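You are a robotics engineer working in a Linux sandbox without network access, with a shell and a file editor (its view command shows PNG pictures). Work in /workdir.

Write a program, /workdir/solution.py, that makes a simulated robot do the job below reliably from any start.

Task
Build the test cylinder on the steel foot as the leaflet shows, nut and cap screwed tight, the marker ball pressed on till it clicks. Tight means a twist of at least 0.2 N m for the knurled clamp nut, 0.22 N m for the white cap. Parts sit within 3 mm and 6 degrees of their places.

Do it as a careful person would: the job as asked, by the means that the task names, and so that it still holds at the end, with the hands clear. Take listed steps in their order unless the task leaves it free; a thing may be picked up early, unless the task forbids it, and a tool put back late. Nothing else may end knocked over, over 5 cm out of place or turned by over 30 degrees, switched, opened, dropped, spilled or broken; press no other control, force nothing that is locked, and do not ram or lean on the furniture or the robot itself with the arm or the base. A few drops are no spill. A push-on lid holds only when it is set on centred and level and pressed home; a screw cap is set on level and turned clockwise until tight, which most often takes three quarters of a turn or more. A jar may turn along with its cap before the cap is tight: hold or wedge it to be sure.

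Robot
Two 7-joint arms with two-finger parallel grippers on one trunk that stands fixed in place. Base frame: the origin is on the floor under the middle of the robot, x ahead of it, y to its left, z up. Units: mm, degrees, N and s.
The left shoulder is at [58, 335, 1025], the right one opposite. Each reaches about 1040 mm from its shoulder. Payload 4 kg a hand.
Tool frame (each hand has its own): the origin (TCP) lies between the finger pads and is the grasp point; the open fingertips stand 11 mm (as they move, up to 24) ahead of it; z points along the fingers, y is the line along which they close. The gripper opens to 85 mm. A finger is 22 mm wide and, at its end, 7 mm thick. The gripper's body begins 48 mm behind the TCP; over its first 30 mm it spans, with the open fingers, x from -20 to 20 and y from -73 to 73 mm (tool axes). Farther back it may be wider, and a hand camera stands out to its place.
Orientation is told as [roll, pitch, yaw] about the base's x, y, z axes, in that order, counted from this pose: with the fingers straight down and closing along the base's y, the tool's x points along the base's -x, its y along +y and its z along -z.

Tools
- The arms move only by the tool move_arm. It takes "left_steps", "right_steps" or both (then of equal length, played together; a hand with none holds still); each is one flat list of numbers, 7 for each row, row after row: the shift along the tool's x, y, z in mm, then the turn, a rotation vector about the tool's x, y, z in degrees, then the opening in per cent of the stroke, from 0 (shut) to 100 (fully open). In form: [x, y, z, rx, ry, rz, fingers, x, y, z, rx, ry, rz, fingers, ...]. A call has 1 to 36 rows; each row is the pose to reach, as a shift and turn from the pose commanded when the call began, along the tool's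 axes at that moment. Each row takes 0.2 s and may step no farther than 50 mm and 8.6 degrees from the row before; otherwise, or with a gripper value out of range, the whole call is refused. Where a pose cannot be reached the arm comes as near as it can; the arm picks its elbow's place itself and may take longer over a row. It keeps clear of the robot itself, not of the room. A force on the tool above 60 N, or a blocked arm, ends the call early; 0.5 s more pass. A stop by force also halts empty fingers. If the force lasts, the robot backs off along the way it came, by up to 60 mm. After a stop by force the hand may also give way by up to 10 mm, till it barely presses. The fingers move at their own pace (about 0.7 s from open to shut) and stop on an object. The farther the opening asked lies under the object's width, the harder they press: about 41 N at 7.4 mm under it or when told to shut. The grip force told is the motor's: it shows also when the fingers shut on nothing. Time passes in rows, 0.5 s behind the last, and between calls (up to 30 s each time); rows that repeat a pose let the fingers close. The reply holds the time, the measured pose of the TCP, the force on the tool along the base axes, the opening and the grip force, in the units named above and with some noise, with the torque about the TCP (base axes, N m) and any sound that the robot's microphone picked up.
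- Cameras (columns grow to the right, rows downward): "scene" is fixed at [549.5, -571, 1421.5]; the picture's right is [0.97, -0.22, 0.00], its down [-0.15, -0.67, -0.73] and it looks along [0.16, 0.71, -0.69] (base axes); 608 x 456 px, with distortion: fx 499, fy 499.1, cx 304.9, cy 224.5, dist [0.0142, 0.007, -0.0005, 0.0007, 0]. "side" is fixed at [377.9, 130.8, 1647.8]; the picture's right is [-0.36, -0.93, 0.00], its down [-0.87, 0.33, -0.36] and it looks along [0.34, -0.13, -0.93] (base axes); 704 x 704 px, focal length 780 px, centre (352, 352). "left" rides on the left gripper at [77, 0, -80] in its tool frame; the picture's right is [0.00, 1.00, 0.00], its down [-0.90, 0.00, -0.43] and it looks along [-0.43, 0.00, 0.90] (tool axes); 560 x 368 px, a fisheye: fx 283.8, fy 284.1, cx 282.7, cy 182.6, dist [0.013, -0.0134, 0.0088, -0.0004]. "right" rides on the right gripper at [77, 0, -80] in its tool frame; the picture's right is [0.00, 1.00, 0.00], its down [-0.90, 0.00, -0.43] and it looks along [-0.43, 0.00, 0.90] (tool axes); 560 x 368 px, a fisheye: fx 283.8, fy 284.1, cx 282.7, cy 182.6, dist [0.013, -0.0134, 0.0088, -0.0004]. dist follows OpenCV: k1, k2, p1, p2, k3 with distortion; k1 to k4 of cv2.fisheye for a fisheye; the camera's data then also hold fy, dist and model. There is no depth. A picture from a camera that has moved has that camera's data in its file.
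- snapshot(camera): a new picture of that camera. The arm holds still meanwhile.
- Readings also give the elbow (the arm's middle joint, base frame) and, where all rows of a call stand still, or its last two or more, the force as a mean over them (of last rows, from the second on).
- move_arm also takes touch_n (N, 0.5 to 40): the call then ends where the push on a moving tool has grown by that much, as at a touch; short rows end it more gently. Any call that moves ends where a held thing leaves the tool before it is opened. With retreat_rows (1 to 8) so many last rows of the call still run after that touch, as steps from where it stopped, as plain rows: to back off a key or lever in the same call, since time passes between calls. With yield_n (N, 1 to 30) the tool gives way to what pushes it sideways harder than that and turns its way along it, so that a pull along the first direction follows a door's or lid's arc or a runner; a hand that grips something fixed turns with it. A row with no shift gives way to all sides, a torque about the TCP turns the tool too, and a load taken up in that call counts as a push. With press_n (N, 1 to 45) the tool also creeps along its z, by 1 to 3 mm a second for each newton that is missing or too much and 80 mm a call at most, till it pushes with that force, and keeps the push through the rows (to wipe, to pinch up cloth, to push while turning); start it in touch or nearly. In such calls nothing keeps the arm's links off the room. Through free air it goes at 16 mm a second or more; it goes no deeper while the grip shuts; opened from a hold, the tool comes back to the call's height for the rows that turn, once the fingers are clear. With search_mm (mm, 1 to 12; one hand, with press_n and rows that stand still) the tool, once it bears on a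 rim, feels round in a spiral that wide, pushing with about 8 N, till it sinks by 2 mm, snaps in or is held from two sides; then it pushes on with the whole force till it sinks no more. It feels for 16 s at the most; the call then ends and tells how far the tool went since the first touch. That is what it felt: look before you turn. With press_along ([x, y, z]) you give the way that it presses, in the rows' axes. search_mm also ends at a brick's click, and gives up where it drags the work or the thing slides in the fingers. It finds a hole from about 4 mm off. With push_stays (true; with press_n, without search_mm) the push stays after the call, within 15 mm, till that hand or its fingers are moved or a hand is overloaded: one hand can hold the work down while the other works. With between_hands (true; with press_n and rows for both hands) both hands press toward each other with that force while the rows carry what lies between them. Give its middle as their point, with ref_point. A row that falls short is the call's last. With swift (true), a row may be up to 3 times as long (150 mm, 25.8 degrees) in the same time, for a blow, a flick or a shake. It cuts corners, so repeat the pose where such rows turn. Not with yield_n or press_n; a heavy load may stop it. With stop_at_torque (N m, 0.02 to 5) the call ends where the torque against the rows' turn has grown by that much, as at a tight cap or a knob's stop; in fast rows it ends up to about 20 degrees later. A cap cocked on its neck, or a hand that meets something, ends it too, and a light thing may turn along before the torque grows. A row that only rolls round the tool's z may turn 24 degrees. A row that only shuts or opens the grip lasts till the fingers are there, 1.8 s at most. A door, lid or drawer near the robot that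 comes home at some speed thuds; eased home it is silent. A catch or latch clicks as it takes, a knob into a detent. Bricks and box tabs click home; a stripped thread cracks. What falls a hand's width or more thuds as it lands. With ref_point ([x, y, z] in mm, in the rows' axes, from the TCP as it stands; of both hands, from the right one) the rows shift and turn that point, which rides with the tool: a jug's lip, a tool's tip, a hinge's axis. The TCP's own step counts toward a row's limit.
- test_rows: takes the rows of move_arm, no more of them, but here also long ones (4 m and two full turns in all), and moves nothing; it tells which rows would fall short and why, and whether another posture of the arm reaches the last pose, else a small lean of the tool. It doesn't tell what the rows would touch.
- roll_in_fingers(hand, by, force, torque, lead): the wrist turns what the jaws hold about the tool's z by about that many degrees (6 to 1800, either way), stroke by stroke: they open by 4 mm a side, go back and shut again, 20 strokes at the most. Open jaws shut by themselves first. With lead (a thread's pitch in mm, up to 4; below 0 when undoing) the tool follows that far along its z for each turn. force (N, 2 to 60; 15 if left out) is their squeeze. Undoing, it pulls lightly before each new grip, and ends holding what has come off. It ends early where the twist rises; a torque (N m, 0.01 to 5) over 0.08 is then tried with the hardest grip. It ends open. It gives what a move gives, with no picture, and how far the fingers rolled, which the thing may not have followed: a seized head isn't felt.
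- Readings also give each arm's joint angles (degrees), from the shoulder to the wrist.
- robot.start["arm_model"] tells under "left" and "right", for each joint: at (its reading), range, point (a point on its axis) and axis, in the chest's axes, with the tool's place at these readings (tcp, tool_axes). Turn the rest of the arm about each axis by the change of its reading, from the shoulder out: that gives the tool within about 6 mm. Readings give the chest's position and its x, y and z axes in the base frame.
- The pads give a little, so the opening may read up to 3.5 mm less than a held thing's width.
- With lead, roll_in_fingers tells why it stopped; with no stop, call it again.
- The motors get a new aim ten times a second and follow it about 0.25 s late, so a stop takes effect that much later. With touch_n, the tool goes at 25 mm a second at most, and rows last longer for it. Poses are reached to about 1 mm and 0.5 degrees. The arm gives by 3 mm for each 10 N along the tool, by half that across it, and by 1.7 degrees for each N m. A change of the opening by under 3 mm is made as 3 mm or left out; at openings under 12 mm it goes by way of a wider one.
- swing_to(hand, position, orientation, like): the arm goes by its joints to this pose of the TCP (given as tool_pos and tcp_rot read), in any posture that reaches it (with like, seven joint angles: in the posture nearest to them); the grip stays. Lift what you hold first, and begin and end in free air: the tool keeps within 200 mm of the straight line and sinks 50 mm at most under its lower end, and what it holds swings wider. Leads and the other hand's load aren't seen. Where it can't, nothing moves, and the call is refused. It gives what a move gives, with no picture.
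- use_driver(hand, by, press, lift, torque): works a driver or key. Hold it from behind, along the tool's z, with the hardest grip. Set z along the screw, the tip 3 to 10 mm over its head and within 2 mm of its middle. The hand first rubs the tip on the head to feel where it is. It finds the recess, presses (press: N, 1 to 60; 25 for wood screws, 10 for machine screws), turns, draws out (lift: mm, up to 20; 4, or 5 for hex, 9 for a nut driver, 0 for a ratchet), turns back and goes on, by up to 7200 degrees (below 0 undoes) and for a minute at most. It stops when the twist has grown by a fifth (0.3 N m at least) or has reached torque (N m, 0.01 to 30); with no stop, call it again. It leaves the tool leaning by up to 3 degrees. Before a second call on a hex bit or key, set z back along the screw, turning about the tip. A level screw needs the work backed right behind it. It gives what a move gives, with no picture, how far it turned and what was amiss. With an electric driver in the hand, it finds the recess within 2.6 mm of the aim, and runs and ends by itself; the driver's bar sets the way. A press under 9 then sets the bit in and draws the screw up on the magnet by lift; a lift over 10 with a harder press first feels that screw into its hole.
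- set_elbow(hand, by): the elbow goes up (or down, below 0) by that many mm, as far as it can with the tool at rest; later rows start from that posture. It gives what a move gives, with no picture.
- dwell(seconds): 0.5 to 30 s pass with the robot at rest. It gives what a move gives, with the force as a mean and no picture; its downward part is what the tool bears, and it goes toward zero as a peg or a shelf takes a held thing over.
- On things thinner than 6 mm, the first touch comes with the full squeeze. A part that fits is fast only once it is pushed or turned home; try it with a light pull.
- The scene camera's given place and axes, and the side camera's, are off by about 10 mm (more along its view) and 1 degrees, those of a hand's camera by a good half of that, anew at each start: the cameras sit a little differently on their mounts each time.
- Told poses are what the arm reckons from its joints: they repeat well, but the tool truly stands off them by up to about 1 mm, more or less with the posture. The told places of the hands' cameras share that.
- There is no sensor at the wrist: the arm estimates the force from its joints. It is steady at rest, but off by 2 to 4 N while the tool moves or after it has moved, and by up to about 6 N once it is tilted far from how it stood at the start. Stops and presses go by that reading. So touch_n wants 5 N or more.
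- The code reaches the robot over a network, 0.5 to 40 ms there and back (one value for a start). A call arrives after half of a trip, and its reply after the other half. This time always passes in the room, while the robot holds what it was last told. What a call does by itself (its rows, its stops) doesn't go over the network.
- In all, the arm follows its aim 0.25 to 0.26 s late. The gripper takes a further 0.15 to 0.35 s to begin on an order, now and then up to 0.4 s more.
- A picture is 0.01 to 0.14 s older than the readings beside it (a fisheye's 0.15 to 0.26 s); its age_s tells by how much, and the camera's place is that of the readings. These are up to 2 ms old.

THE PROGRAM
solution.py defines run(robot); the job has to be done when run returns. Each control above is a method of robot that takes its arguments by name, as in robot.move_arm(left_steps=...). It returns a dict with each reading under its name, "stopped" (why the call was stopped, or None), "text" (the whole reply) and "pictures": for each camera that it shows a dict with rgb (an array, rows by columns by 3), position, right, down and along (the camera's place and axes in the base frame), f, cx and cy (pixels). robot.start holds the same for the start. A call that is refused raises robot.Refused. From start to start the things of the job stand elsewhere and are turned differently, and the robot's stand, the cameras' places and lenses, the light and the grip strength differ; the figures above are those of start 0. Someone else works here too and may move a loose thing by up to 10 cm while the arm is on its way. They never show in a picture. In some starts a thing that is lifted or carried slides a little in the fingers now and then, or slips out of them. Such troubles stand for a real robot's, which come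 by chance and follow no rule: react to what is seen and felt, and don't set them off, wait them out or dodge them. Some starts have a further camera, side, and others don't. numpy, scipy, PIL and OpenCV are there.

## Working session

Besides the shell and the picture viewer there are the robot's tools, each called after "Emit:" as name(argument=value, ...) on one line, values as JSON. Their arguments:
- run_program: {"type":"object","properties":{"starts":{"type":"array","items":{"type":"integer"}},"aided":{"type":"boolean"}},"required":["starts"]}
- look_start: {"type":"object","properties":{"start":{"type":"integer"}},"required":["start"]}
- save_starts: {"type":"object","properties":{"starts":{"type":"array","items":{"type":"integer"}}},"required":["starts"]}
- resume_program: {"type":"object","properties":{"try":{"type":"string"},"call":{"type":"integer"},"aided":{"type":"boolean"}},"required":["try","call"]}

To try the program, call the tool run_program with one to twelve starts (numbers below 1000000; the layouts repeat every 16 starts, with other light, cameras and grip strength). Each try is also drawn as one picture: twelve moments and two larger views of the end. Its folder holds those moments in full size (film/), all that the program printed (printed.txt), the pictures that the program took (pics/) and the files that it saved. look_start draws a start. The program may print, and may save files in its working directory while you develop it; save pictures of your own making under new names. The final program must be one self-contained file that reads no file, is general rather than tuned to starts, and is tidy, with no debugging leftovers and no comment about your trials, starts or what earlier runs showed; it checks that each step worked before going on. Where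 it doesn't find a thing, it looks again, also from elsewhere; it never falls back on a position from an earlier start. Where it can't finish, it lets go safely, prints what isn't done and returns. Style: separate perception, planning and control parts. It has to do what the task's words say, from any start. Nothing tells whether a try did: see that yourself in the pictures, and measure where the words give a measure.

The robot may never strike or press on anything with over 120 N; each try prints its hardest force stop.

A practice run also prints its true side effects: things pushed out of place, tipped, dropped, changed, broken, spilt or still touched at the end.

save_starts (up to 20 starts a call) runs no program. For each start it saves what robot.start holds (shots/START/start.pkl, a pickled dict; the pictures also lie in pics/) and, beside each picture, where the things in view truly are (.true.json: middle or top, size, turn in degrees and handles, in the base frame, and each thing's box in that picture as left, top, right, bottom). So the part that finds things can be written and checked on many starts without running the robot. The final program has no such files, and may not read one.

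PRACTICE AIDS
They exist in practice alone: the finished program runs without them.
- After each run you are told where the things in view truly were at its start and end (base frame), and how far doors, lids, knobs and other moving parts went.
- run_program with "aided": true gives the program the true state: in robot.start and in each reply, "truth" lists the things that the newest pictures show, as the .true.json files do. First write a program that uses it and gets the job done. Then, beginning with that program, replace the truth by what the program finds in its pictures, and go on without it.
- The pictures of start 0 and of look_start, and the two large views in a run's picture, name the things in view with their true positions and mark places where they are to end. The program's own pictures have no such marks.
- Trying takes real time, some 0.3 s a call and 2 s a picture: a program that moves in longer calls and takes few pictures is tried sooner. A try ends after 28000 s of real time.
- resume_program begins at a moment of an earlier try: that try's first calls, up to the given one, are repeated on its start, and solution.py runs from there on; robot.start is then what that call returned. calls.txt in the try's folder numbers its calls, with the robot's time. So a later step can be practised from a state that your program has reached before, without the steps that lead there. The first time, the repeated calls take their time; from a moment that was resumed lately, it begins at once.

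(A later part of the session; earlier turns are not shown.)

```bash
cd /workdir && ls && ls src dev && wc -l src/* && cat dev/build.sh && cat dev/wrap.py
```

```text
dev
pics
runs
shots
solution.py
src
start0
dev:
build.sh
camlib.py
data.py
dv.py
e1.py
e2.py
e3.py
e4.py
e5.py
e6.py
e7.py
ed.py
lg.py
lk.py
mock.py
mont.py
st.py
tw.py
wrap.py
xlib.py
xplan.py
xtr.py

src:
a_head.py
b_view.py
c_spot.py
d_world.py
e_plan.py
f_arms.py
g_job.py
  199 src/a_head.py
  221 src/b_view.py
  251 src/c_spot.py
  202 src/d_world.py
  297 src/e_plan.py
  179 src/f_arms.py
  456 src/g_job.py
 1805 total
#!/bin/bash
cd /workdir
if [ "$1" = clean ]; then cat src/[a-z]_*.py > solution.py; else cat src/[a-z]_*.py dev/wrap.py > solution.py; fi
python3 -c "import ast;ast.parse(open('solution.py').read())" && wc -l solution.py


# ======================= development wrapper (not part of the final program) =======================
import pickle as _pk, time as _tm, traceback as _tb, functools as _ft
np.set_printoptions(precision=1, suppress=True, linewidth=250)
_LOG = None; _B = None; _TRUTH = [None]
def _log(*a):
    print(*a, file=_LOG, flush=True)
class _Proxy:
    def __init__(s, r):
        s._r = r; s.start = r.start; s.Refused = r.Refused; s.n = 0; s.pic = None
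    def __getattr__(s, name):
        f = getattr(s._r, name)
        def call(**k):
            s.n += 1
            try:
                r = f(**k)
            except s._r.Refused as e:
                _log(f'  #{s.n} {name} REFUSED {e} {k}'); raise
            if name == 'snapshot':
                s.pic = r['pictures'][k['camera']]; _TRUTH[0] = r.get('truth')
                _log(f'  #{s.n} snapshot {k["camera"]}'); return r
            opts = {a: b for a, b in k.items() if not a.endswith('_steps')}
            line = f'  #{s.n} t={r["time_s"]} {name if name != "move_arm" else ""}{opts or ""}'
            for h in SIDES:
                if h + '_steps' in k or k.get('hand') == h or (_B and _B.holder and _B.holder.side == h):
                    rows = k.get(h + '_steps', [])
                    line += f' | {h[0]} n{len(rows)//7} {np.array(rows[-7:])} p{r[h+"_tool_pos"]} r{r[h+"_tcp_rot"]} F{r[h+"_force"]} T{r[h+"_torque"]} w{r[h+"_width"]} g{r[h+"_gripper_force"]} q{np.round(r[h+"_joint angles"]).astype(int)}'.replace(', ', ',')
            extra = [l for l in r['text'].split('\n') if not l.startswith(('left_', 'right_', 'time_s', 'chest', 'truth'))]
            if r.get('stopped'): line += f' STOP<{r["stopped"]}>'
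            _log(line, [e[:200] for e in extra if e and e not in str(r.get('stopped'))] or '')
            return r
        return call
def _trace(cls, name):
    f = getattr(cls, name)
    @_ft.wraps(f)
    def g(s, *a, **k):
        _log(f'>{name}', *[x.kind.name if isinstance(x, Part) else x.side if isinstance(x, Arm) else '' for x in a])
        try:
            return f(s, *a, **k)
        except Trouble as e:
            _log(f'<{name} TROUBLE {e}'); raise
    setattr(cls, name, g)
for _n in list(vars(Builder)):
    if callable(getattr(Builder, _n)) and not _n.startswith('_') and _n not in ('use', 'travel', 'observe', 'in_hand', 'locate', 'search', 'is_as_known', 'persist', 'choose_grasp', 'map_table', 'clear_assembly'):
        _trace(Builder, _n)
def _true(name, place):
    T = [t for t in _TRUTH[0] or [] if t['name'] == name]
    return min(T, key=lambda t: np.linalg.norm(np.array(t['centre'])[:2] - place[:2])) if T else None
def _err(kind, pose):
    c = pose.to_base((kind.shape.height / 2 if kind is not BALL else 17.5) * UP); t = _true(kind.name, c)
    return f'{c}' + (f' err{c - t["centre"]}' if t else '')
_look = Arm.look
def _look2(arm):
    v = _look(arm); w = _B.world; p = arm.rig.robot
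    P = lambda q: None if q is None else (q.place, q.axes)
    _pk.dump(dict(pic=p.pic, side=arm.side, tool=P(v.tool), width=v.width, mount=P(arm.mount), table=w.table, truth=_TRUTH[0],
                  poses=[P(q.pose) for q in w.parts], built={w.parts.index(q): z for q, z in w.built.items()},
                  carried=w.carried and w.parts.index(w.carried), hold=P(_B.hold)), open(f'look{p.n:03d}.pkl', 'wb'))
    return v
Arm.look = _look2
_obs = World.observe
def _obs2(w, view, in_hand=()):
    before = {q: q.pose for q in w.parts}; t = _tm.process_time()
    _obs(w, view, in_hand)
    _log('    observe %.1fs' % (_tm.process_time() - t), *[f'{q.kind.name.split()[0]}:' + ('LOST' if q.pose is None else _err(q.kind, q.pose) + ('' if before[q] is not None and np.linalg.norm(before[q].place - q.pose.place) < 4 else ' MOVED'))
         for q in w.parts if q.pose is not before[q] and (q is w.foot or q.pose is None or before[q] is None or np.linalg.norm(q.place[:2] - view.tool.place[:2]) < 45 or np.linalg.norm(before[q].place - q.pose.place) > 4)])
World.observe = _obs2
_hi = hold_in
def hold_in(view, kind, hold):
    h = _hi(view, kind, hold)
    _log('    hold_in', 'NONE' if h is None else f'd{h.place - hold.place} a{angle_between(h.axes[:, 2], hold.axes[:, 2]):.1f} {_err(kind, view.tool.times(h))}')
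    return h
_sp = World.sight_past
def _sp2(w, view, *a):
    b = w.foot.pose; _sp(w, view, *a); _log('    sight_past', w.foot.pose.place - b.place, _err(FOOT, w.foot.pose))
World.sight_past = _sp2
_ff = World.find_on_foot
def _ff2(w, view, part):
    t = _tm.process_time(); p = _ff(w, view, part)
    _log('    find_on_foot %.1fs' % (_tm.process_time() - t), None if p is None else f'over seat {p.place[2] - w.table - part.seat:.1f} {_err(part.kind, p)}'); return p
World.find_on_foot = _ff2
_sv = World.survey
def _sv2(w, views):
    t = _tm.process_time(); m = _sv(w, views); _log('    survey %.1fs table %.2f' % (_tm.process_time() - t, w.table), [(q.kind.name, None if q.pose is None else q.place.round(1).tolist()) for q in w.parts]); return m
World.survey = _sv2
_init = Builder.__init__
def _init2(s, robot):
    global _B
    _init(s, robot); _B = s
Builder.__init__ = _init2
_run = run
def run(robot):
    global _LOG
    _LOG = open('log.txt', 'w')
    try:
        _run(_Proxy(robot))
    except Exception:
        _log(_tb.format_exc()); print(_tb.format_exc()[-600:])
```

```bash
cd /workdir && cat src/a_head.py src/b_view.py
```

```text
"""Builds the test cylinder on its steel foot.

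The file has four parts: the kit's and the hand's geometry, perception (pictures to poses),
planning (poses to grasps and ways) and control (the arms, and the steps of the job).
Lengths are in mm and angles in degrees, in the robot's base frame unless said otherwise.
"""
from contextlib import suppress
from dataclasses import dataclass
from functools import lru_cache

import cv2
import numpy as np
from scipy.optimize import least_squares, linear_sum_assignment
from scipy.spatial.transform import Rotation

# ======================================================================================
# Geometry
# ======================================================================================

UP = np.array([0.0, 0.0, 1.0])
SIDES = {"left": 1, "right": -1}
NOMINAL_TABLE = 740.0           # only seeds the calibration, which measures the table's height


def unit(v):
    return np.asarray(v, float) / np.linalg.norm(v)


def level(heading):
    """The level unit vector with this heading."""
    return np.array([np.cos(np.radians(heading)), np.sin(np.radians(heading)), 0.0])


def heading_of(v):
    return float(np.degrees(np.arctan2(v[1], v[0])))


def wrap(angle):
    return (angle + 180.0) % 360.0 - 180.0


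def turn(rotvec):
    return Rotation.from_rotvec(rotvec, degrees=True).as_matrix()


def rotvec_of(matrix):
    return Rotation.from_matrix(matrix).as_rotvec(degrees=True)


def angle_between(a, b):
    return float(np.degrees(np.arctan2(np.linalg.norm(np.cross(a, b)), np.dot(a, b))))


def lean(heading, tilt):
    """Tool axes with the fingers `tilt` off straight down toward `heading`, the camera on top."""
    c, s = np.cos(np.radians(tilt)), np.sin(np.radians(tilt))
    x, z = c * level(heading) + s * UP, s * level(heading) - c * UP
    return np.column_stack([x, np.cross(z, x), z])


def facing(axes):
    """The heading of a tool whose fingers close along a level line."""
    return heading_of(axes[:, 1]) + 90.0


def axes_about(axis):
    """Some right-handed axes whose z is `axis`."""
    x = unit(np.cross(UP if abs(axis[2]) < 0.9 else [0.0, 1.0, 0.0], axis))
    return np.column_stack([x, np.cross(axis, x), axis])


@dataclass(frozen=True)
class Pose:
    """A place and a set of axes (the columns of `axes`)."""
    place: np.ndarray
    axes: np.ndarray

    def to_base(self, points):
        return np.asarray(points, float) @ self.axes.T + self.place

    def to_own(self, points):
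        return (np.asarray(points, float) - self.place) @ self.axes

    def shifted(self, by):
        return Pose(self.place + by, self.axes)

    def times(self, other):
        return Pose(self.to_base(other.place), self.axes @ other.axes)

    def inverse(self):
        return Pose(-self.place @ self.axes, self.axes.T)


def standing(x, y, z):
    """The pose of an upright part. A part's z is its axis, its origin the middle of its underside."""
    return Pose(np.array([x, y, z], float), np.eye(3))


@dataclass(frozen=True)
class Shape:
    """A solid of revolution: cylinders (radius, bottom, top), a bore and a sphere (radius, centre)."""
    tiers: tuple
    bore: float = 0.0
    sphere: tuple = ()

    @property
    def radius(self):
        return max([tier[0] for tier in self.tiers] + list(self.sphere[:1]))

    @property
    def height(self):
        return max([tier[2] for tier in self.tiers] + [sum(self.sphere)])

    def raised(self, by):
        return tuple((r, low + by, high + by) for r, low, high in self.tiers)


@dataclass(frozen=True)
class Thread:
    pitch: float
    travel: float               # from resting on the thread's start to seated
    grip_height: float          # where the fingertips take it to turn it
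    twist: float                # the N m that the wrist has to feel
    overrun: tuple              # how far the hand turns on after that: with a weak grip, with a strong one


@dataclass(frozen=True)
class Kind:
    name: str
    shape: Shape
    hue: str                    # the colour class of its pixels
    shade: tuple                # its top's brightness over the table's: least, most
    grip_height: float = 2.0    # where the low corner of the pads takes it
    stances: tuple = (90, 0)    # how its axis rises when it is at rest: as laid out, and after a fall
    support: float = 0.5        # the share of its outline that shows as edges, at least
    thread: Thread = None

    @property
    def width(self):
        return 2 * self.shape.radius

    @property
    def reversible(self):
        return len(self.shape.tiers) == 1 and not self.shape.sphere


def ring(diameter, height):
    return Shape(((diameter / 2, 0.0, height),), bore=4.5)


ANY_SHADE = (0.0, 9.0)
FOOT = Kind("steel foot", Shape(((26.0, 0.0, 18.0), (21.5, 18.0, 26.0), (4.0, 26.0, 132.0), (2.5, 132.0, 153.0))),
            "plain", (0.6, 9.0), grip_height=3.0, stances=(90,), support=0.4)
BRASS = Kind("brass weight", ring(38, 15), "yellow", ANY_SHADE)
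WHITE = Kind("white spacer", ring(28, 20), "plain", (1.1, 9.0))
RED = Kind("red damper", ring(38, 14), "red", ANY_SHADE)
BLUE = Kind("blue logger", ring(38, 20), "blue", ANY_SHADE)
BLACK = Kind("black spacer", ring(24, 15), "plain", (0.0, 0.55))
# The fingers slip on the nut long before its thread suffers, and it gains a little while they do.
NUT = Kind("knurled clamp nut", Shape(((9.0, 0.0, 5.0), (13.0, 5.0, 15.0)), bore=4.2), "plain", (0.6, 9.0),
           stances=(90, 0, 39, -90), thread=Thread(1.25, 7.3, 5.0, twist=0.21, overrun=(1300, 200)))
SLEEVE = Kind("wooden sleeve", Shape(((26.0, 0.0, 136.0),), bore=22.0), "yellow", ANY_SHADE, grip_height=108.0)
CAP = Kind("white cap", Shape(((21.5, 0.0, 7.0), (26.0, 7.0, 22.0), (3.0, 22.0, 30.0))), "plain", (1.1, 9.0),
           grip_height=8.0, stances=(90, 0, -71), thread=Thread(0.8, 3.2, 9.0, twist=0.3, overrun=(20, 20)))
BALL = Kind("marker ball", Shape(((8.0, 0.0, 13.0),), sphere=(12.5, 22.5)), "plain", (0.6, 1.3),
            stances=(8, 90), support=0.35)
KINDS = (FOOT, BRASS, WHITE, RED, BLUE, BLACK, NUT, SLEEVE, CAP, BALL)

# The leaflet's steps: each part, and how high over the foot's underside it ends.
LEAFLET = ((FOOT, 0), (BRASS, 26), (WHITE, 41), (RED, 61), (BLUE, 75), (BLACK, 95), (BRASS, 110),
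           (NUT, 125), (SLEEVE, 18), (CAP, 147), (BALL, 169))

FULL_OPENING = 85.0


def fingertip(width):
    """How far the fingertips stand ahead of the TCP at this opening; the fingers swing on an arc."""
    return 24.2 - 57.15 * (1 - np.sqrt(1 - ((width / 2 - 6) / 57.15) ** 2))


def finger_boxes(width):
    """Both fingers as boxes (x range, y range, z range) in the tool frame."""
    tip, y = fingertip(width), width / 2
    return [box for s in (1, -1) for box in (
        ((-11, 11), (s * y, s * (y + 8)), (tip - 38, tip)),
        ((-8, 8), (s * y, s * (y + 12)), (tip - 30, tip - 14)),
        ((-13.5, 13.5), (s * y, s * (y + 17)), (tip - 44, tip - 30)),
        ((-13.5, 13.5), (s * y, s * (y + 32)), (-75, tip - 44)),
        ((-20, 20), (s * y, s * (y + 14)), (-75, tip - 40)))]


def box_surface(box, step):
    grid = np.stack(np.meshgrid(*[np.linspace(a, b, int(abs(b - a) / step) + 2) for a, b in box],
                                indexing="ij"), -1)
    outer = np.ones(grid.shape[:3], bool)
    outer[1:-1, 1:-1, 1:-1] = False
    return grid[outer]


# ======================================================================================
# Perception
# ======================================================================================

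TABLE_RGB = np.array([136.0, 160.0, 143.0])     # pictures are balanced so that the table has this colour
NO_CORRECTION = Pose(np.zeros(3), np.eye(3))


class View:
    """A hand camera's picture, with the place of the camera and of the hand."""

    def __init__(self, picture, side, tool, width, correction=NO_CORRECTION):
        self.side, self.tool, self.width = side, tool, width
        axes = np.column_stack([picture["right"], picture["down"], picture["along"]])
        self.told = Pose(np.array(picture["position"], float), Rotation.from_matrix(axes).as_matrix())
        self.focal = np.array([picture["f"], picture["fy"]])
        self.centre = np.array([picture["cx"], picture["cy"]])
        self.lens = np.array(picture["dist"], float)
        self.size = np.array(picture["rgb"].shape[1::-1])
        self.correct(correction)
        self._classify(cv2.GaussianBlur(picture["rgb"].astype(np.float32), (0, 0), 0.6))

    def correct(self, correction):
        """Takes in how the camera truly sits, and masks the fingers accordingly."""
        self.camera = self.told.times(correction)
        margin = 3.0 if correction is NO_CORRECTION else 1.5
        self.hidden = np.zeros(self.size[::-1], np.uint8)
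        for box in finger_boxes(self.width):
            grown = [(min(a) - margin, max(a) + margin) for a in box]
            pixels = self.project(self.tool.to_base(box_surface(grown, 12)))
            cv2.fillConvexPoly(self.hidden, cv2.convexHull(np.round(pixels).astype(np.int32)), 1)

    def _bend(self, angle):
        return angle * (1 + sum(k * angle ** (2 * i + 2) for i, k in enumerate(self.lens)))

    def project(self, points, camera=None):
        q = (camera or self.camera).to_own(points)
        r = np.maximum(np.hypot(q[..., 0], q[..., 1]), 1e-9)
        return q[..., :2] * (self._bend(np.arctan2(r, q[..., 2])) / r)[..., None] * self.focal + self.centre

    def on_level(self, pixels, z):
        """Where the rays through these pixels meet the level `z`; far away if they don't."""
        q = (np.asarray(pixels, float) - self.centre) / self.focal
        r = np.maximum(np.linalg.norm(q, axis=-1, keepdims=True), 1e-9)
        angle = r.copy()
        for _ in range(3):
            angle -= self._bend(angle) - r
        rays = np.concatenate([q / r * np.sin(angle), np.cos(angle)], -1) @ self.camera.axes.T
        return self.camera.place + rays * (z - self.camera.place[2]) / np.minimum(rays[..., 2:], -1e-3)

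    def shows(self, pixels, border=2):
        """Which of these pixels lie in the picture and clear of the fingers."""
        inside = np.all((pixels >= border) & (pixels < self.size - 1 - border), axis=-1)
        return inside & (self.at(self.hidden, pixels) == 0)

    def at(self, layer, pixels):
        index = np.clip(np.round(pixels), 0, self.size - 1).astype(int)
        return layer[index[..., 1], index[..., 0]]

    def _classify(self, rgb):
        """Balances the colours on the table and sorts the pixels into colour classes."""
        def chroma(image):
            log = np.log(image + 8)
            return log[..., 1] - (log[..., 0] + log[..., 2]) / 2, log[..., 0] - log[..., 2]

        green, warm = chroma(rgb)
        lit = (rgb[..., 1] > 60) & (rgb.max(-1) < 253) & (self.hidden == 0) & (abs(warm) < 0.5) & (green < 0.3)
        table = lit & (green > np.percentile(green[lit], 88) - 0.04) if lit.any() else ~lit
        self.rgb = rgb * (TABLE_RGB / np.median(rgb[table], axis=0)).astype(np.float32)
        green, warm = chroma(self.rgb)
        green, warm = green - chroma(TABLE_RGB)[0], warm - chroma(TABLE_RGB)[1]
        table = (np.hypot(green, warm / 2) < 0.06) & (self.rgb[..., 1] > 70)
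        weight = cv2.blur(table.astype(np.float32), (61, 61)) + 1e-3
        around = (cv2.blur(self.rgb[..., 1] * table, (61, 61)) + 1e-3 * TABLE_RGB[1]) / weight
        self.shade = (self.rgb.mean(-1) / around).astype(np.float32)
        self.table = table & (self.shade > 0.5)
        red, blue = (warm > 0.4) & (green < -0.33), (warm < -0.3) & (self.shade > 0.25)
        yellow = (warm > 0.3) & ~red
        self.hues = {"red": red, "blue": blue, "yellow": yellow, "plain": ~(self.table | red | blue | yellow)}


# ---------- outlines of solids, and their fit to a picture's edges ----------

def circle(radius, z, count):
    """Points on a circle about the z axis, and their tangents."""
    a = np.arange(count) * 2 * np.pi / count
    return (np.column_stack([radius * np.cos(a), radius * np.sin(a), np.full(count, z)]),
            np.column_stack([-np.sin(a), np.cos(a), np.zeros(count)]))


def hidden_by(shape, points, eye):
    """Which points the solid hides from the eye, all in the solid's frame."""
    ray = eye - points
    hidden = np.zeros(len(points), bool)
    rise = np.where(abs(ray[:, 2]) < 1e-6, 1e-6, ray[:, 2])
    nearest = -(points[:, :2] * ray[:, :2]).sum(1) / np.maximum((ray[:, :2] ** 2).sum(1), 1e-9)
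    for radius, low, high in shape.tiers:
        t = np.sort([(low + 0.1 - points[:, 2]) / rise, (high - 0.1 - points[:, 2]) / rise], axis=0).clip(0, 1)
        first, last, closest = (np.linalg.norm(points[:, :2] + ray[:, :2] * at[:, None], axis=1)
                                for at in (t[0], t[1], nearest.clip(t[0], t[1])))
        through = np.maximum(first, last) < (shape.bore + 0.1 if 0 < shape.bore < radius else 0.0)
        hidden |= (t[1] > t[0]) & (closest < radius - 0.1) & ~through
    if shape.sphere:
        offset = shape.sphere[1] * UP - points
        t = ((offset * ray).sum(1) / (ray ** 2).sum(1)).clip(0, 1)
        hidden |= np.linalg.norm(offset - ray * t[:, None], axis=1) < shape.sphere[0] - 0.1
    return hidden


def pad_edges():
    """The edges of the fully open finger pads that the hand's camera sees, in the tool frame."""
    edges = [((-11.0, 42.6, -22), (-11.0, 42.6, 4)), ((-6, 42.6, 10.4), (6, 42.6, 10.4)),
             ((11, 44.0, -24), (11, 44.0, 4)), ((11, 49.2, -24), (11, 49.2, -4)),
             ((11, 45, -27.2), (11, 48, -27.2)), ((11, 43.5, 6.8), (11, 48, 6.8))]
    edges = np.concatenate([edges, np.multiply(edges, (1, -1, 1))]) + (0.0, 0.45, 0.0)
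    return (np.vstack([np.linspace(a, b, 12) for a, b in edges]),
            np.repeat([unit(b - a) for a, b in edges], 12, axis=0))


def outline(shape, eye):
    """Points on the edges of a solid that the eye sees, and their tangents, in the solid's frame."""
    if not isinstance(shape, Shape):
        return shape            # edges that are given as they are
    pieces = []
    away, toward = np.hypot(eye[0], eye[1]), np.arctan2(eye[1], eye[0])
    for radius, low, high in shape.tiers:
        pieces += [circle(radius, z, int(12 + 2 * radius)) for z in (low, high)]
        heights = np.arange(low + 1.5, high - 1, 4.0)
        for sign in (1, -1) if away > 1.2 * radius else ():
            a = toward + sign * np.arccos(radius / away)
            line = radius * np.array([np.cos(a), np.sin(a), 0]) + heights[:, None] * UP
            pieces.append((line, np.tile(UP, (len(line), 1))))
    if shape.bore:
        pieces += [circle(shape.bore, z, int(12 + 2 * shape.bore)) for z in (0.0, shape.height)]
    if shape.sphere:
        radius, centre = shape.sphere[0], shape.sphere[1] * UP
        sine = radius / np.linalg.norm(eye - centre)
        points, tangents = circle(radius * np.sqrt(1 - sine ** 2), radius * sine, 44)
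        axes = axes_about(unit(eye - centre))
        pieces.append((points @ axes.T + centre, tangents @ axes.T))
    points, tangents = map(np.vstack, zip(*pieces))
    seen = ~hidden_by(shape, points, eye)
    return points[seen], tangents[seen]


def freedom(shifts=(), turns=(), about=np.zeros(3)):
    """The ways in which a pose may be wrong: shifts and turns (about a point), each as long as is likely."""
    rows = [(*shift, 0, 0, 0) for shift in shifts]
    rows += [(*np.cross(about, np.radians(axis)), *axis) for axis in turns]
    return np.array(rows, float)


def moved(pose, twist):
    return Pose(turn(twist[3:]) @ pose.place + twist[:3], turn(twist[3:]) @ pose.axes)


SLIDE = freedom([(10, 0, 0), (0, 10, 0)])


@dataclass
class Fit:
    pose: Pose
    support: float      # the share of the seen outline that lies on an edge
    seen: float         # the share of the outline that the picture shows


def edge_profiles(view, shape, pose, reach, blockers):
    """The picture's edge strength across the outline, at offsets of up to `reach` pixels."""
    points, tangents = outline(shape, pose.to_own(view.camera.place))
    pixels = view.project(pose.to_base(points))
    along = view.project(pose.to_base(points + 0.1 * tangents)) - pixels
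    normals = along[:, ::-1] * (1, -1) / np.maximum(np.linalg.norm(along, axis=1, keepdims=True), 1e-9)
    shown = view.shows(pixels) | (not isinstance(shape, Shape))
    for other, its_pose in blockers:
        shown &= ~hidden_by(other, its_pose.to_own(pose.to_base(points)), its_pose.to_own(view.camera.place))
    if shown.sum() < 8:
        return None
    points, pixels, normals = points[shown], pixels[shown], normals[shown]
    offsets = np.arange(-reach - 1, reach + 1.01, 0.25)
    grid = (pixels[:, None] + offsets[:, None] * normals[:, None]).astype(np.float32)
    colours = cv2.remap(view.rgb, grid, None, cv2.INTER_CUBIC, borderMode=cv2.BORDER_REPLICATE)
    strength = np.linalg.norm(colours[:, 4:] - colours[:, :-4], axis=2)
    return points, normals, offsets[2:-2], strength, shown.mean()


def fit_outline(view, shape, pose, ways=SLIDE, reach=5.0, blockers=()):
    """Moves a solid, in the given ways, till its outline lies on the picture's edges."""
    start, amounts, support, seen = pose, np.zeros(len(ways)), 0.0, 0.0
    for stage, width in enumerate((reach, 2.0, 1.5, 1.5)):
        profiles = edge_profiles(view, shape, pose, width, blockers)
        if profiles is None:
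            return Fit(pose, 0.0, 0.0)
        points, normals, offsets, strength, seen = profiles
        pixels = view.project(pose.to_base(points))
        slopes = np.column_stack([((view.project(moved(pose, 0.01 * way).to_base(points)) - pixels)
                                   * normals).sum(1) / 0.01 for way in ways])
        if stage == 0:
            steps = np.linspace(-reach, reach, min(int(4 * reach) + 1, 73))
            shifts = np.stack(np.meshgrid(steps, steps), -1).reshape(-1, 2)
            index = np.round((shifts @ normals.T - offsets[0]) * 4).clip(0, len(offsets) - 1).astype(int)
            votes = (strength / (strength + 25))[np.arange(len(points)), index].sum(1)
            misses, weights = normals @ shifts[votes.argmax()], np.ones(len(points))
        else:
            before, here, after = strength[:, :-2], strength[:, 1:-1], strength[:, 2:]
            peaks = (here >= before) & (here > after)
            worth = peaks * here / (here + 25) * np.exp(-0.5 * (offsets[1:-1] / width) ** 2)
            best = np.arange(len(points)), worth.argmax(1)
            curve = np.minimum(before[best] - 2 * here[best] + after[best], -1e-6)
            misses = offsets[1:-1][best[1]] + (0.125 * (before[best] - after[best]) / curve).clip(-0.2, 0.2)
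            weights = peaks[best] * here[best] ** 2 / (here[best] ** 2 + 15 ** 2)
            support = float(np.mean(peaks[best] * (here[best] > 8) * (abs(misses) < 1.0)))
        step = np.zeros(len(ways))
        for _ in range(4):
            trust = weights / (1 + ((misses - slopes @ step) / 0.7) ** 2) / 1.5 ** 2 if stage else weights
            step = np.linalg.solve((slopes.T * trust) @ slopes + np.eye(len(ways)),
                                   (slopes.T * trust) @ misses - amounts)
        amounts += step
        pose = moved(start, amounts @ ways)
    return Fit(pose, support, seen)
```

```bash
cd /workdir && cat src/c_spot.py src/d_world.py
```

```text
# ---------- finding and naming the parts ----------

def middle(kind, pose):
    return pose.to_base((kind.shape.sphere[1] if kind.shape.sphere else kind.shape.height / 2) * UP)


def resting(kind, x, y, table, rise=90, heading=0.0):
    """A part at rest with its middle over (x, y). Its axis rises by `rise` toward `heading`."""
    shape, c, s = kind.shape, np.cos(np.radians(rise)), np.sin(np.radians(rise))
    depths = [radius * c - z * s for radius, low, high in shape.tiers for z in (low, high)]
    depths += [shape.sphere[0] - shape.sphere[1] * s] if shape.sphere else []
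    pose = Pose(np.array([x, y, table + max(depths)]), axes_about(c * level(heading) + s * UP))
    return pose.shifted((pose.place - middle(kind, pose)) * (1, 1, 0))


def settled(kind, pose, table):
    """The resting pose that is nearest to a pose."""
    axis = pose.axes[:, 2]
    rise = min(kind.stances, key=lambda stance: abs(90 - stance - angle_between(axis, UP)))
    return resting(kind, *middle(kind, pose)[:2], table, rise, heading_of(axis))


def is_upright(pose):
    return pose.axes[2, 2] > 0.9


def is_plumb(pose):
    return abs(pose.axes[2, 2]) > 0.99


def table_ways(kind, pose):
    """How a part at rest on the table may differ from this pose."""
    return SLIDE if is_plumb(pose) else freedom([(10, 0, 0), (0, 10, 0)], [20 * UP], middle(kind, pose))


def hull_of(pixels):
    return cv2.convexHull(np.asarray(pixels, np.float32))


def centroid(hull):
    moments = cv2.moments(hull)
    return np.array([moments["m10"], moments["m01"]]) / max(moments["m00"], 1e-6)


def silhouette(view, kind, pose):
    """The convex outline of a part. A rod mirrors the table, so it is left out."""
    points = [circle(r, z, 20)[0] for r, low, high in kind.shape.tiers if r > 5 for z in (low, high)]
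    if kind.shape.sphere:
        points.append(outline(Shape((), sphere=kind.shape.sphere), pose.to_own(view.camera.place))[0])
    return hull_of(view.project(pose.to_base(np.vstack(points))))


def blobs(view, table):
    """The patches of one colour class that could be a part, as (class, convex outline)."""
    for hue, mask in view.hues.items():
        mask = cv2.morphologyEx(mask.astype(np.uint8), cv2.MORPH_OPEN, np.ones((3, 3), np.uint8))
        if hue == "blue":       # bridges the logger's label
            mask = cv2.morphologyEx(mask, cv2.MORPH_CLOSE, np.ones((7, 7), np.uint8))
        for contour in cv2.findContours(mask, cv2.RETR_LIST, cv2.CHAIN_APPROX_NONE)[0]:
            pixels = contour[:, 0]
            if cv2.contourArea(contour, True) > -60 or pixels.min() < 1 or np.any(pixels.max(0) > view.size - 2):
                continue
            hull = hull_of(pixels)
            distance = np.linalg.norm(view.on_level(centroid(hull), table) - view.camera.place)
            if distance < 600 and cv2.contourArea(hull) < (170 * view.focal[0] / distance) ** 2:
                yield hue, hull


def lay_on_blob(view, kind, hull, table, rise=90, heading=0.0):
    """The resting pose in which a part covers a blob best, and their overlap."""
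    pose = resting(kind, 0, 0, table, rise, heading)
    height = min(middle(kind, pose)[2], table + 13) if kind is FOOT else middle(kind, pose)[2]
    aim = view.on_level(centroid(hull), height)
    pose = pose.shifted(aim * (1, 1, 0))
    for _ in range(2):
        pose = pose.shifted(aim - view.on_level(centroid(silhouette(view, kind, pose)), height))
    model = silhouette(view, kind, pose)
    areas = cv2.contourArea(hull), cv2.contourArea(model)
    shared = min(cv2.intersectConvexConvex(hull, model)[0], *areas)
    return pose, shared / (sum(areas) - shared)


def shade_at(view, pose, points):
    return float(np.median(view.at(view.shade, view.project(pose.to_base(points)))))


def face_points(kind, pose):
    """Points of a part, in its frame, that an eye above it sees on its main surface."""
    shape, upward = kind.shape, pose.axes[2, 2]
    if shape.sphere or abs(upward) < 0.9:
        return circle(2.5, shape.sphere[1] if shape.sphere else shape.height / 2, 6)[0]
    faces = [(radius, z) for radius, low, high in shape.tiers if radius > 5 for z in (low, high)]
    radius, z = max(faces, key=lambda face: upward * face[1])
    return circle((radius + shape.bore) / 2, z, 12)[0]


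def is_gone(view, kind, pose):
    """Whether the view shows bare table where a part should be."""
    pixels = view.project(pose.to_base(face_points(kind, pose)))
    return np.mean(view.shows(pixels) & view.at(view.table, pixels)) > 0.8


def has_colour(view, kind, pose):
    points = face_points(kind, pose)
    pixels = view.project(pose.to_base(points))
    return (np.mean(view.at(view.hues[kind.hue], pixels)) > 0.5
            and 0.8 * kind.shade[0] <= shade_at(view, pose, points) <= 1.3 * kind.shade[1])


def looks_right(view, kind, pose):
    """1 where the brightness of a part's faces is that of its kind, less where it isn't."""
    shape, shade = kind.shape, shade_at(view, pose, face_points(kind, pose))
    if shape.sphere:
        marked = is_plumb(pose) or shade_at(view, pose, circle(2, 3.0, 6)[0]) < 0.55
    elif is_plumb(pose):
        marked = not shape.bore or shade_at(view, pose, circle(1, shape.height * is_upright(pose), 4)[0]) < 0.8 * shade
    else:
        shade, marked = 1.15 * shade, True
    return (1.0 if kind.shade[0] <= shade <= kind.shade[1] else 0.4) * (1.0 if marked else 0.5)


def likely_poses(view, kind, hull, table, rise):
    """The likeliest few poses, with their overlaps, in which a part in this stance covers a blob."""
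    def worth(heading):
        pose, overlap = lay_on_blob(view, kind, hull, table, rise, heading)
        return overlap * looks_right(view, kind, pose)

    if abs(rise) == 90:
        return [lay_on_blob(view, kind, hull, table, rise)]
    best = sorted(range(0, 180 if kind.reversible else 360, 30), key=worth)[-1 if kind is BALL else -4:]
    for step in (10, 4):
        best = [max((heading - step, heading, heading + step), key=worth) for heading in best]
    return [lay_on_blob(view, kind, hull, table, rise, heading) for heading in best]


@dataclass
class Sighting:
    """One blob in one view, with a score and a pose for each kind that it may be."""
    view: View
    guesses: dict

    @property
    def place(self):
        kind = max(self.guesses, key=lambda k: self.guesses[k][0])
        return middle(kind, self.guesses[kind][1])[:2]

    def score(self, kind):
        return self.guesses.get(kind, (0.0,))[0]


def sightings(view, table, kinds=KINDS, fallen=()):
    """All that the view shows of these kinds; the `fallen` ones may rest in any of their stances."""
    found = []
    for hue, hull in blobs(view, table):
        guesses = {}
        for kind in (k for k in kinds if k.hue == hue):
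            if lay_on_blob(view, kind, hull, table)[1] < (0.15 if kind in fallen else 0.3):
                continue
            stances = kind.stances if kind in fallen else kind.stances[:1]
            for pose, overlap in (laid for rise in stances for laid in likely_poses(view, kind, hull, table, rise)):
                fit = fit_outline(view, kind.shape, pose, table_ways(kind, pose), 3.0)
                score = overlap * fit.support * looks_right(view, kind, fit.pose)
                if fit.seen > 0.6 and score > guesses.get(kind, (0.15,))[0]:
                    guesses[kind] = score, fit.pose
        if guesses:
            found.append(Sighting(view, guesses))
    return found


def name_parts(seen, wanted):
    """Groups sightings by place and gives each wanted kind its group, or None."""
    groups = []
    for sighting in sorted(seen, key=lambda s: -max(guess[0] for guess in s.guesses.values())):
        near = [g for g in groups if np.linalg.norm(g[0].place - sighting.place) < 32]
        if not near:
            groups.append([sighting])
        elif all(s.view is not sighting.view for s in near[0]):
            near[0].append(sighting)
    scores = np.array([[sum(s.score(kind) for s in group) / (len(group) + 0.5) for group in groups]
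                       for kind in wanted]).reshape(len(wanted), len(groups))
    # Other kits have knobs that are much like the small parts, but this kit lies together.
    sure = [groups[row.argmax()][0].place for kind, row in zip(wanted, scores)
            if kind.shape.radius > 15 and len(row) and row.max() > 0.4]
    if len(sure) > 3:
        apart = np.array([min(np.linalg.norm(g[0].place - place) for place in sure) for g in groups])
        scores = scores * np.interp(apart, (200, 400), (1.0, 0.6))
    named = [None] * len(wanted)
    for i, j in zip(*linear_sum_assignment(-scores)):
        if scores[i, j] > 0.28:
            named[i] = [s for s in groups[j] if s.score(wanted[i]) > 0.2]
    return named


# ---------- calibration ----------

def mount_from_pads(views):
    """How a hand's camera truly sits against its told place, judged by the open fingers; or None."""
    best, its_view = Fit(None, 0.0, 0.0), None
    for view in views:
        ways = freedom(10 * np.eye(3), np.eye(3), view.tool.place)
        for depth in sorted(np.arange(-27, 28, 3), key=abs):
            fit = fit_outline(view, pad_edges(), view.tool.shifted(depth * view.told.axes[:, 2]), ways, 36.0)
            if fit.support > 0.5:
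                fit = fit_outline(view, pad_edges(), fit.pose, ways, 3.0)
            if fit.support > best.support:
                best, its_view = fit, view
            if best.support > 0.96:
                break
        if best.support > 0.96:
            break
    if best.support < 0.8:
        return None
    return its_view.told.inverse().times(its_view.tool).times(best.pose.inverse()).times(its_view.told)


def calibrate(tracks, mounts, table):
    """Refines the cameras' mounts and the table's height on parts that several views show.

    `tracks` holds (kind, [(view, pose)]) for parts that stood still. Returns the mounts and the height.
    """
    sides = list(SIDES)
    marks, by_view = [], {}
    for kind, looks in tracks:
        height = kind.shape.sphere[0] if kind is BALL else max(t[2] for t in kind.shape.tiers if t[0] > 5)
        for side in sides:
            own = [(view, middle(kind, pose) if kind is BALL else pose.to_base(height * UP))
                   for view, pose in looks if view.side == side]
            if len(own) > 1:
                for view, point in own:
                    by_view.setdefault(view, []).append((len(marks), view.project(point)))
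                marks.append([*np.median([point[:2] for _, point in own], axis=0), height])
    marks = np.array(marks).reshape(-1, 3)
    pads = np.array([0.0, 38.0, 98.0])          # where the pads are in a camera's frame: it turns about them
    likely = np.concatenate([[0.4, 0.4, 0.4, 0.35, 0.15, 0.15] if mounts[side] is not NO_CORRECTION
                             else [10, 10, 15, 1, 1, 1] for side in sides] + [[30.0], [0.25] * 3 * len(by_view)])

    def refined(x):
        return {side: mounts[side].times(Pose(shift + pads - turn(rotvec) @ pads, turn(rotvec)))
                for side, (shift, rotvec) in zip(sides, x[:12].reshape(2, 2, 3))}

    def residuals(x):
        points = marks + np.column_stack([x[len(likely):].reshape(-1, 2), np.full(len(marks), table + x[12])])
        cameras, errors = refined(x), x[13:len(likely)].reshape(-1, 3)
        misses = [view.project(points[[mark for mark, _ in own]], view.told.times(cameras[view.side]).shifted(error))
                  - [pixel for _, pixel in own] for (view, own), error in zip(by_view.items(), errors)]
        return np.concatenate([miss.ravel() / 0.3 for miss in misses] + [x[:len(likely)] / likely])

    x = least_squares(residuals, np.zeros(len(likely) + 2 * len(marks)), loss="soft_l1", max_nfev=12).x
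    return refined(x), table + x[12]


# ---------- what is known of the table and of the parts ----------

ROUNDING = 2.0      # their rounded edges make held parts look this much farther than they are


class TableMap:
    """Where the table top is bare, and how high foreign things (such as the leaflet) may stand on it."""
    CELL = 10.0
    CORNER = np.array([300.0, -900.0])
    COUNT = (100, 180)

    def __init__(self, views, height, parts):
        self.cells = np.moveaxis(np.indices(self.COUNT), 0, -1) * self.CELL + self.CORNER
        points = np.dstack([self.cells, np.full(self.COUNT, height)])
        bare = np.zeros(self.COUNT, bool)
        for view in views:
            pixels = view.project(points)
            near = np.linalg.norm(points - view.camera.place, axis=-1) < 650
            bare |= near & view.shows(pixels) & view.at(view.table, pixels)
        for part in parts:
            bare |= np.linalg.norm(self.cells - part.place[:2], axis=-1) < part.kind.shape.radius + 15
        bare = cv2.morphologyEx(bare.astype(np.uint8), cv2.MORPH_OPEN, np.ones((3, 3), np.uint8))
        _, labels, sizes, _ = cv2.connectedComponentsWithStats(bare)
        bare = (labels == 1 + sizes[1:, cv2.CC_STAT_AREA].argmax()).astype(np.uint8)
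        top = cv2.fillConvexPoly(np.zeros_like(bare), cv2.convexHull(cv2.findNonZero(bare)), 1)
        covered = cv2.morphologyEx(top & (1 - bare), cv2.MORPH_OPEN, np.ones((3, 3), np.uint8))
        depth = self.CELL * cv2.distanceTransform(covered, cv2.DIST_L2, 3)
        self.heights = np.where(covered, height + np.minimum(2.5 * depth, 300), -np.inf)
        self.bare = cv2.erode(bare, np.ones((3, 3), np.uint8))
        self.room = self.CELL * cv2.distanceTransform(top & (1 - covered), cv2.DIST_L2, 3)

    def at(self, layer, points):
        index = np.round((points[..., :2] - self.CORNER) / self.CELL).clip(0, np.subtract(self.COUNT, 1)).astype(int)
        return layer[index[..., 0], index[..., 1]]


@dataclass(eq=False)
class Part:
    kind: Kind
    seat: float                 # how high over the table it ends
    pose: Pose = None           # None while it isn't known where the part lies
    place: np.ndarray = None    # where its middle was last
    seen_in: View = None
    sought: bool = False        # whether a search has been made since it was last seen
    fell: bool = False

    @property
    def rest(self):
        """How high it stands when it is set on, before any screwing."""
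        return self.seat + (self.kind.thread.travel if self.kind.thread else 0.0)

    def set(self, pose, view=None):
        self.pose, self.place, self.seen_in, self.sought = pose, middle(self.kind, pose), view, False


class World:
    """The table, the loose parts, and the assembly: the foot with all that is built on it."""

    def __init__(self):
        self.table = NOMINAL_TABLE
        self.map = None
        self.parts = [Part(kind, seat) for kind, seat in LEAFLET]
        self.foot = self.parts[0]
        self.built = {}         # part: its height over the table
        self.carried = None

    def loose(self):
        return [part for part in self.parts[1:] if part not in self.built and part is not self.carried]

    def lost(self):
        return [part for part in [self.foot] + self.loose() if part.pose is None]

    def assembly(self, but=None):
        built = [(part.kind, z) for part, z in self.built.items() if part is not but]
        tiers, kinds = FOOT.shape.tiers + sum((kind.shape.raised(z) for kind, z in built), ()), dict(built)
        sphere = (BALL.shape.sphere[0], BALL.shape.sphere[1] + kinds[BALL]) if BALL in kinds else ()
        return Shape(tiers, SLEEVE.shape.bore if SLEEVE in kinds and CAP not in kinds else 0.0, sphere)

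    def top(self):
        return self.table + self.assembly().height

    def on_foot(self, height):
        return standing(*self.foot.pose.place[:2], self.table + height)

    def shape_of(self, part):
        return self.assembly() if part is self.foot else part.kind.shape

    def solids(self, but=None):
        """The shape and pose of all that stands on the table."""
        return [(self.shape_of(part), part.pose) for part in [self.foot] + self.loose()
                if part is not but and part.pose is not None]

    def survey(self, views):
        """Finds the parts, the table's height and the cameras' mounts, which it returns."""
        mounts = {side: mount_from_pads([view for view in views[::-1] if view.side == side]) or NO_CORRECTION
                  for side in SIDES}
        kinds = [part.kind for part in self.parts]
        for view in views:
            view.correct(mounts[view.side])
        named = name_parts([sighting for view in views for sighting in sightings(view, self.table)], kinds)
        tracks = [(kind, [(s.view, s.guesses[kind][1]) for s in group if s.score(kind) > 0.45])
                  for kind, group in zip(kinds, named) if group]
        mounts, self.table = calibrate(tracks, mounts, self.table)
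        for view in views:
            view.correct(mounts[view.side])
        named = name_parts([sighting for view in views for sighting in sightings(view, self.table)], kinds)
        for part, group in zip(self.parts, named):
            if group:
                best = max(group, key=lambda sighting: sighting.score(part.kind))
                part.set(best.guesses[part.kind][1])
        return mounts

    def observe(self, view, in_hand=()):
        """Brings the places of all parts that the view shows up to date."""
        doubtful = []
        for part in [self.foot] + self.loose():
            if part.pose is not None and np.linalg.norm(part.place - view.camera.place) < 480:
                fit = fit_outline(view, self.shape_of(part), part.pose, table_ways(part.kind, part.pose), 7.0,
                                  [*self.solids(but=part), *in_hand])
                if fit.seen > 0.4 and fit.support > part.kind.support:
                    part.set(fit.pose, view)
                elif is_gone(view, part.kind, part.pose):
                    part.pose = None
                elif fit.seen > 0.7:
                    doubtful.append(part)
        sought = self.lost() + doubtful
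        if self.foot in sought and self.built:
            sought.remove(self.foot)
            self._recognise_assembly(view, in_hand)
        if sought:
            self._recognise(view, sought)

    def _is_taken(self, place, but):
        return any(np.linalg.norm(part.place[:2] - place) < part.kind.shape.radius + 5
                   for part in [self.foot] + self.loose() if part is not but and part.pose is not None)

    def _recognise(self, view, sought):
        hues = {part.kind.hue for part in sought}
        seen = sightings(view, self.table, [kind for kind in KINDS if kind.hue in hues],
                         [part.kind for part in sought if part.fell])
        for part in sought:
            def worth(sighting):
                score = sighting.score(part.kind)
                if score < 0.85 * max(map(sighting.score, sighting.guesses)) or self._is_taken(sighting.place, part):
                    return 0.0
                if part.place is None:
                    apart = min((np.linalg.norm(sighting.place - other.place[:2]) for other in self.parts
                                 if other.place is not None), default=0.0)
                    return score * np.interp(apart, (200, 400), (1.0, 0.5))
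                away = np.linalg.norm(sighting.place - part.place[:2])
                is_foreign = not self.map.at(self.map.bare, sighting.place)
                return 0.0 if is_foreign else score * np.interp(away, (150, 500), (1.0, 0.7))

            best = max(seen, key=worth, default=None)
            if best and worth(best) > 0.35:
                part.set(best.guesses[part.kind][1], view)

    def _recognise_assembly(self, view, in_hand):
        """Looks for the assembly by its highest coloured part."""
        mark, height = [(part.kind, z) for part, z in self.built.items() if part.kind.hue != "plain"][-1]
        fits = []
        for hue, hull in blobs(view, self.table):
            xy = lay_on_blob(view, mark, hull, self.table + height)[0].place[:2]
            if hue == mark.hue and not self._is_taken(xy, self.foot):
                fits.append(fit_outline(view, self.assembly(), standing(*xy, self.table), SLIDE, 9.0, in_hand))
        best = max((fit for fit in fits if fit.seen > 0.5), key=lambda fit: fit.support, default=None)
        if best and best.support > 0.5:
            self.foot.set(best.pose, view)

    def find_on_foot(self, view, part):
        """The pose of a part that the view shows on the assembly, wherever it sits along the axis; or None."""
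        below = self.assembly(but=part)
        blockers = [] if part.kind is SLEEVE else [(below, self.foot.pose)]
        ways = freedom([(0.7, 0, 0), (0, 0.7, 0), 5 * UP])
        fits = [fit_outline(view, part.kind.shape, self.on_foot(height), ways, 3.0, blockers)
                for height in np.arange(part.seat, below.height + 1, 5.0)]
        fits = [fit for fit in fits if fit.seen > 0.4 and fit.support > 0.5 and has_colour(view, part.kind, fit.pose)]
        return max(fits, key=lambda fit: fit.support).pose if fits else None

    def sight_past(self, view, in_hand):
        """Refines the assembly's place on what shows of it through and around the part that is held over it."""
        fit = fit_outline(view, self.assembly(), self.foot.pose, freedom([(1, 0, 0), (0, 1, 0)]), 3.0, in_hand)
        if fit.support > 0.5:
            self.foot.set(fit.pose, view)


def hold_in(view, kind, hold):
    """A carried part's pose in the tool frame, as the view shows it; or None. `hold` is how it sat before."""
    x, y, z = view.tool.axes.T
    pose = view.tool.times(hold)
    sight = unit(middle(kind, pose) - view.camera.place)
    still = fit_outline(view, kind.shape, pose, freedom([2 * np.cross(y, sight), y, 0.1 * sight]), 4.0)
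    ways = freedom([6 * x, y, 6 * z], [10 * y, 3 * z], middle(kind, pose))
    slid = max((fit_outline(view, kind.shape, pose.shifted(depth * sight), ways, reach)
                for depth, reach in ((0, 4.0), (0, 16.0), (10, 16.0))), key=lambda fit: fit.support)
    slid.pose = slid.pose.shifted(-ROUNDING * sight)
    has_slid = (np.linalg.norm(middle(kind, slid.pose) - middle(kind, still.pose)) > 2.5
                or angle_between(slid.pose.axes[:, 2], pose.axes[:, 2]) > 3)
    best = slid if has_slid and slid.support > still.support + 0.05 else still
    return view.tool.inverse().times(best.pose) if best.support > 0.4 else None
```

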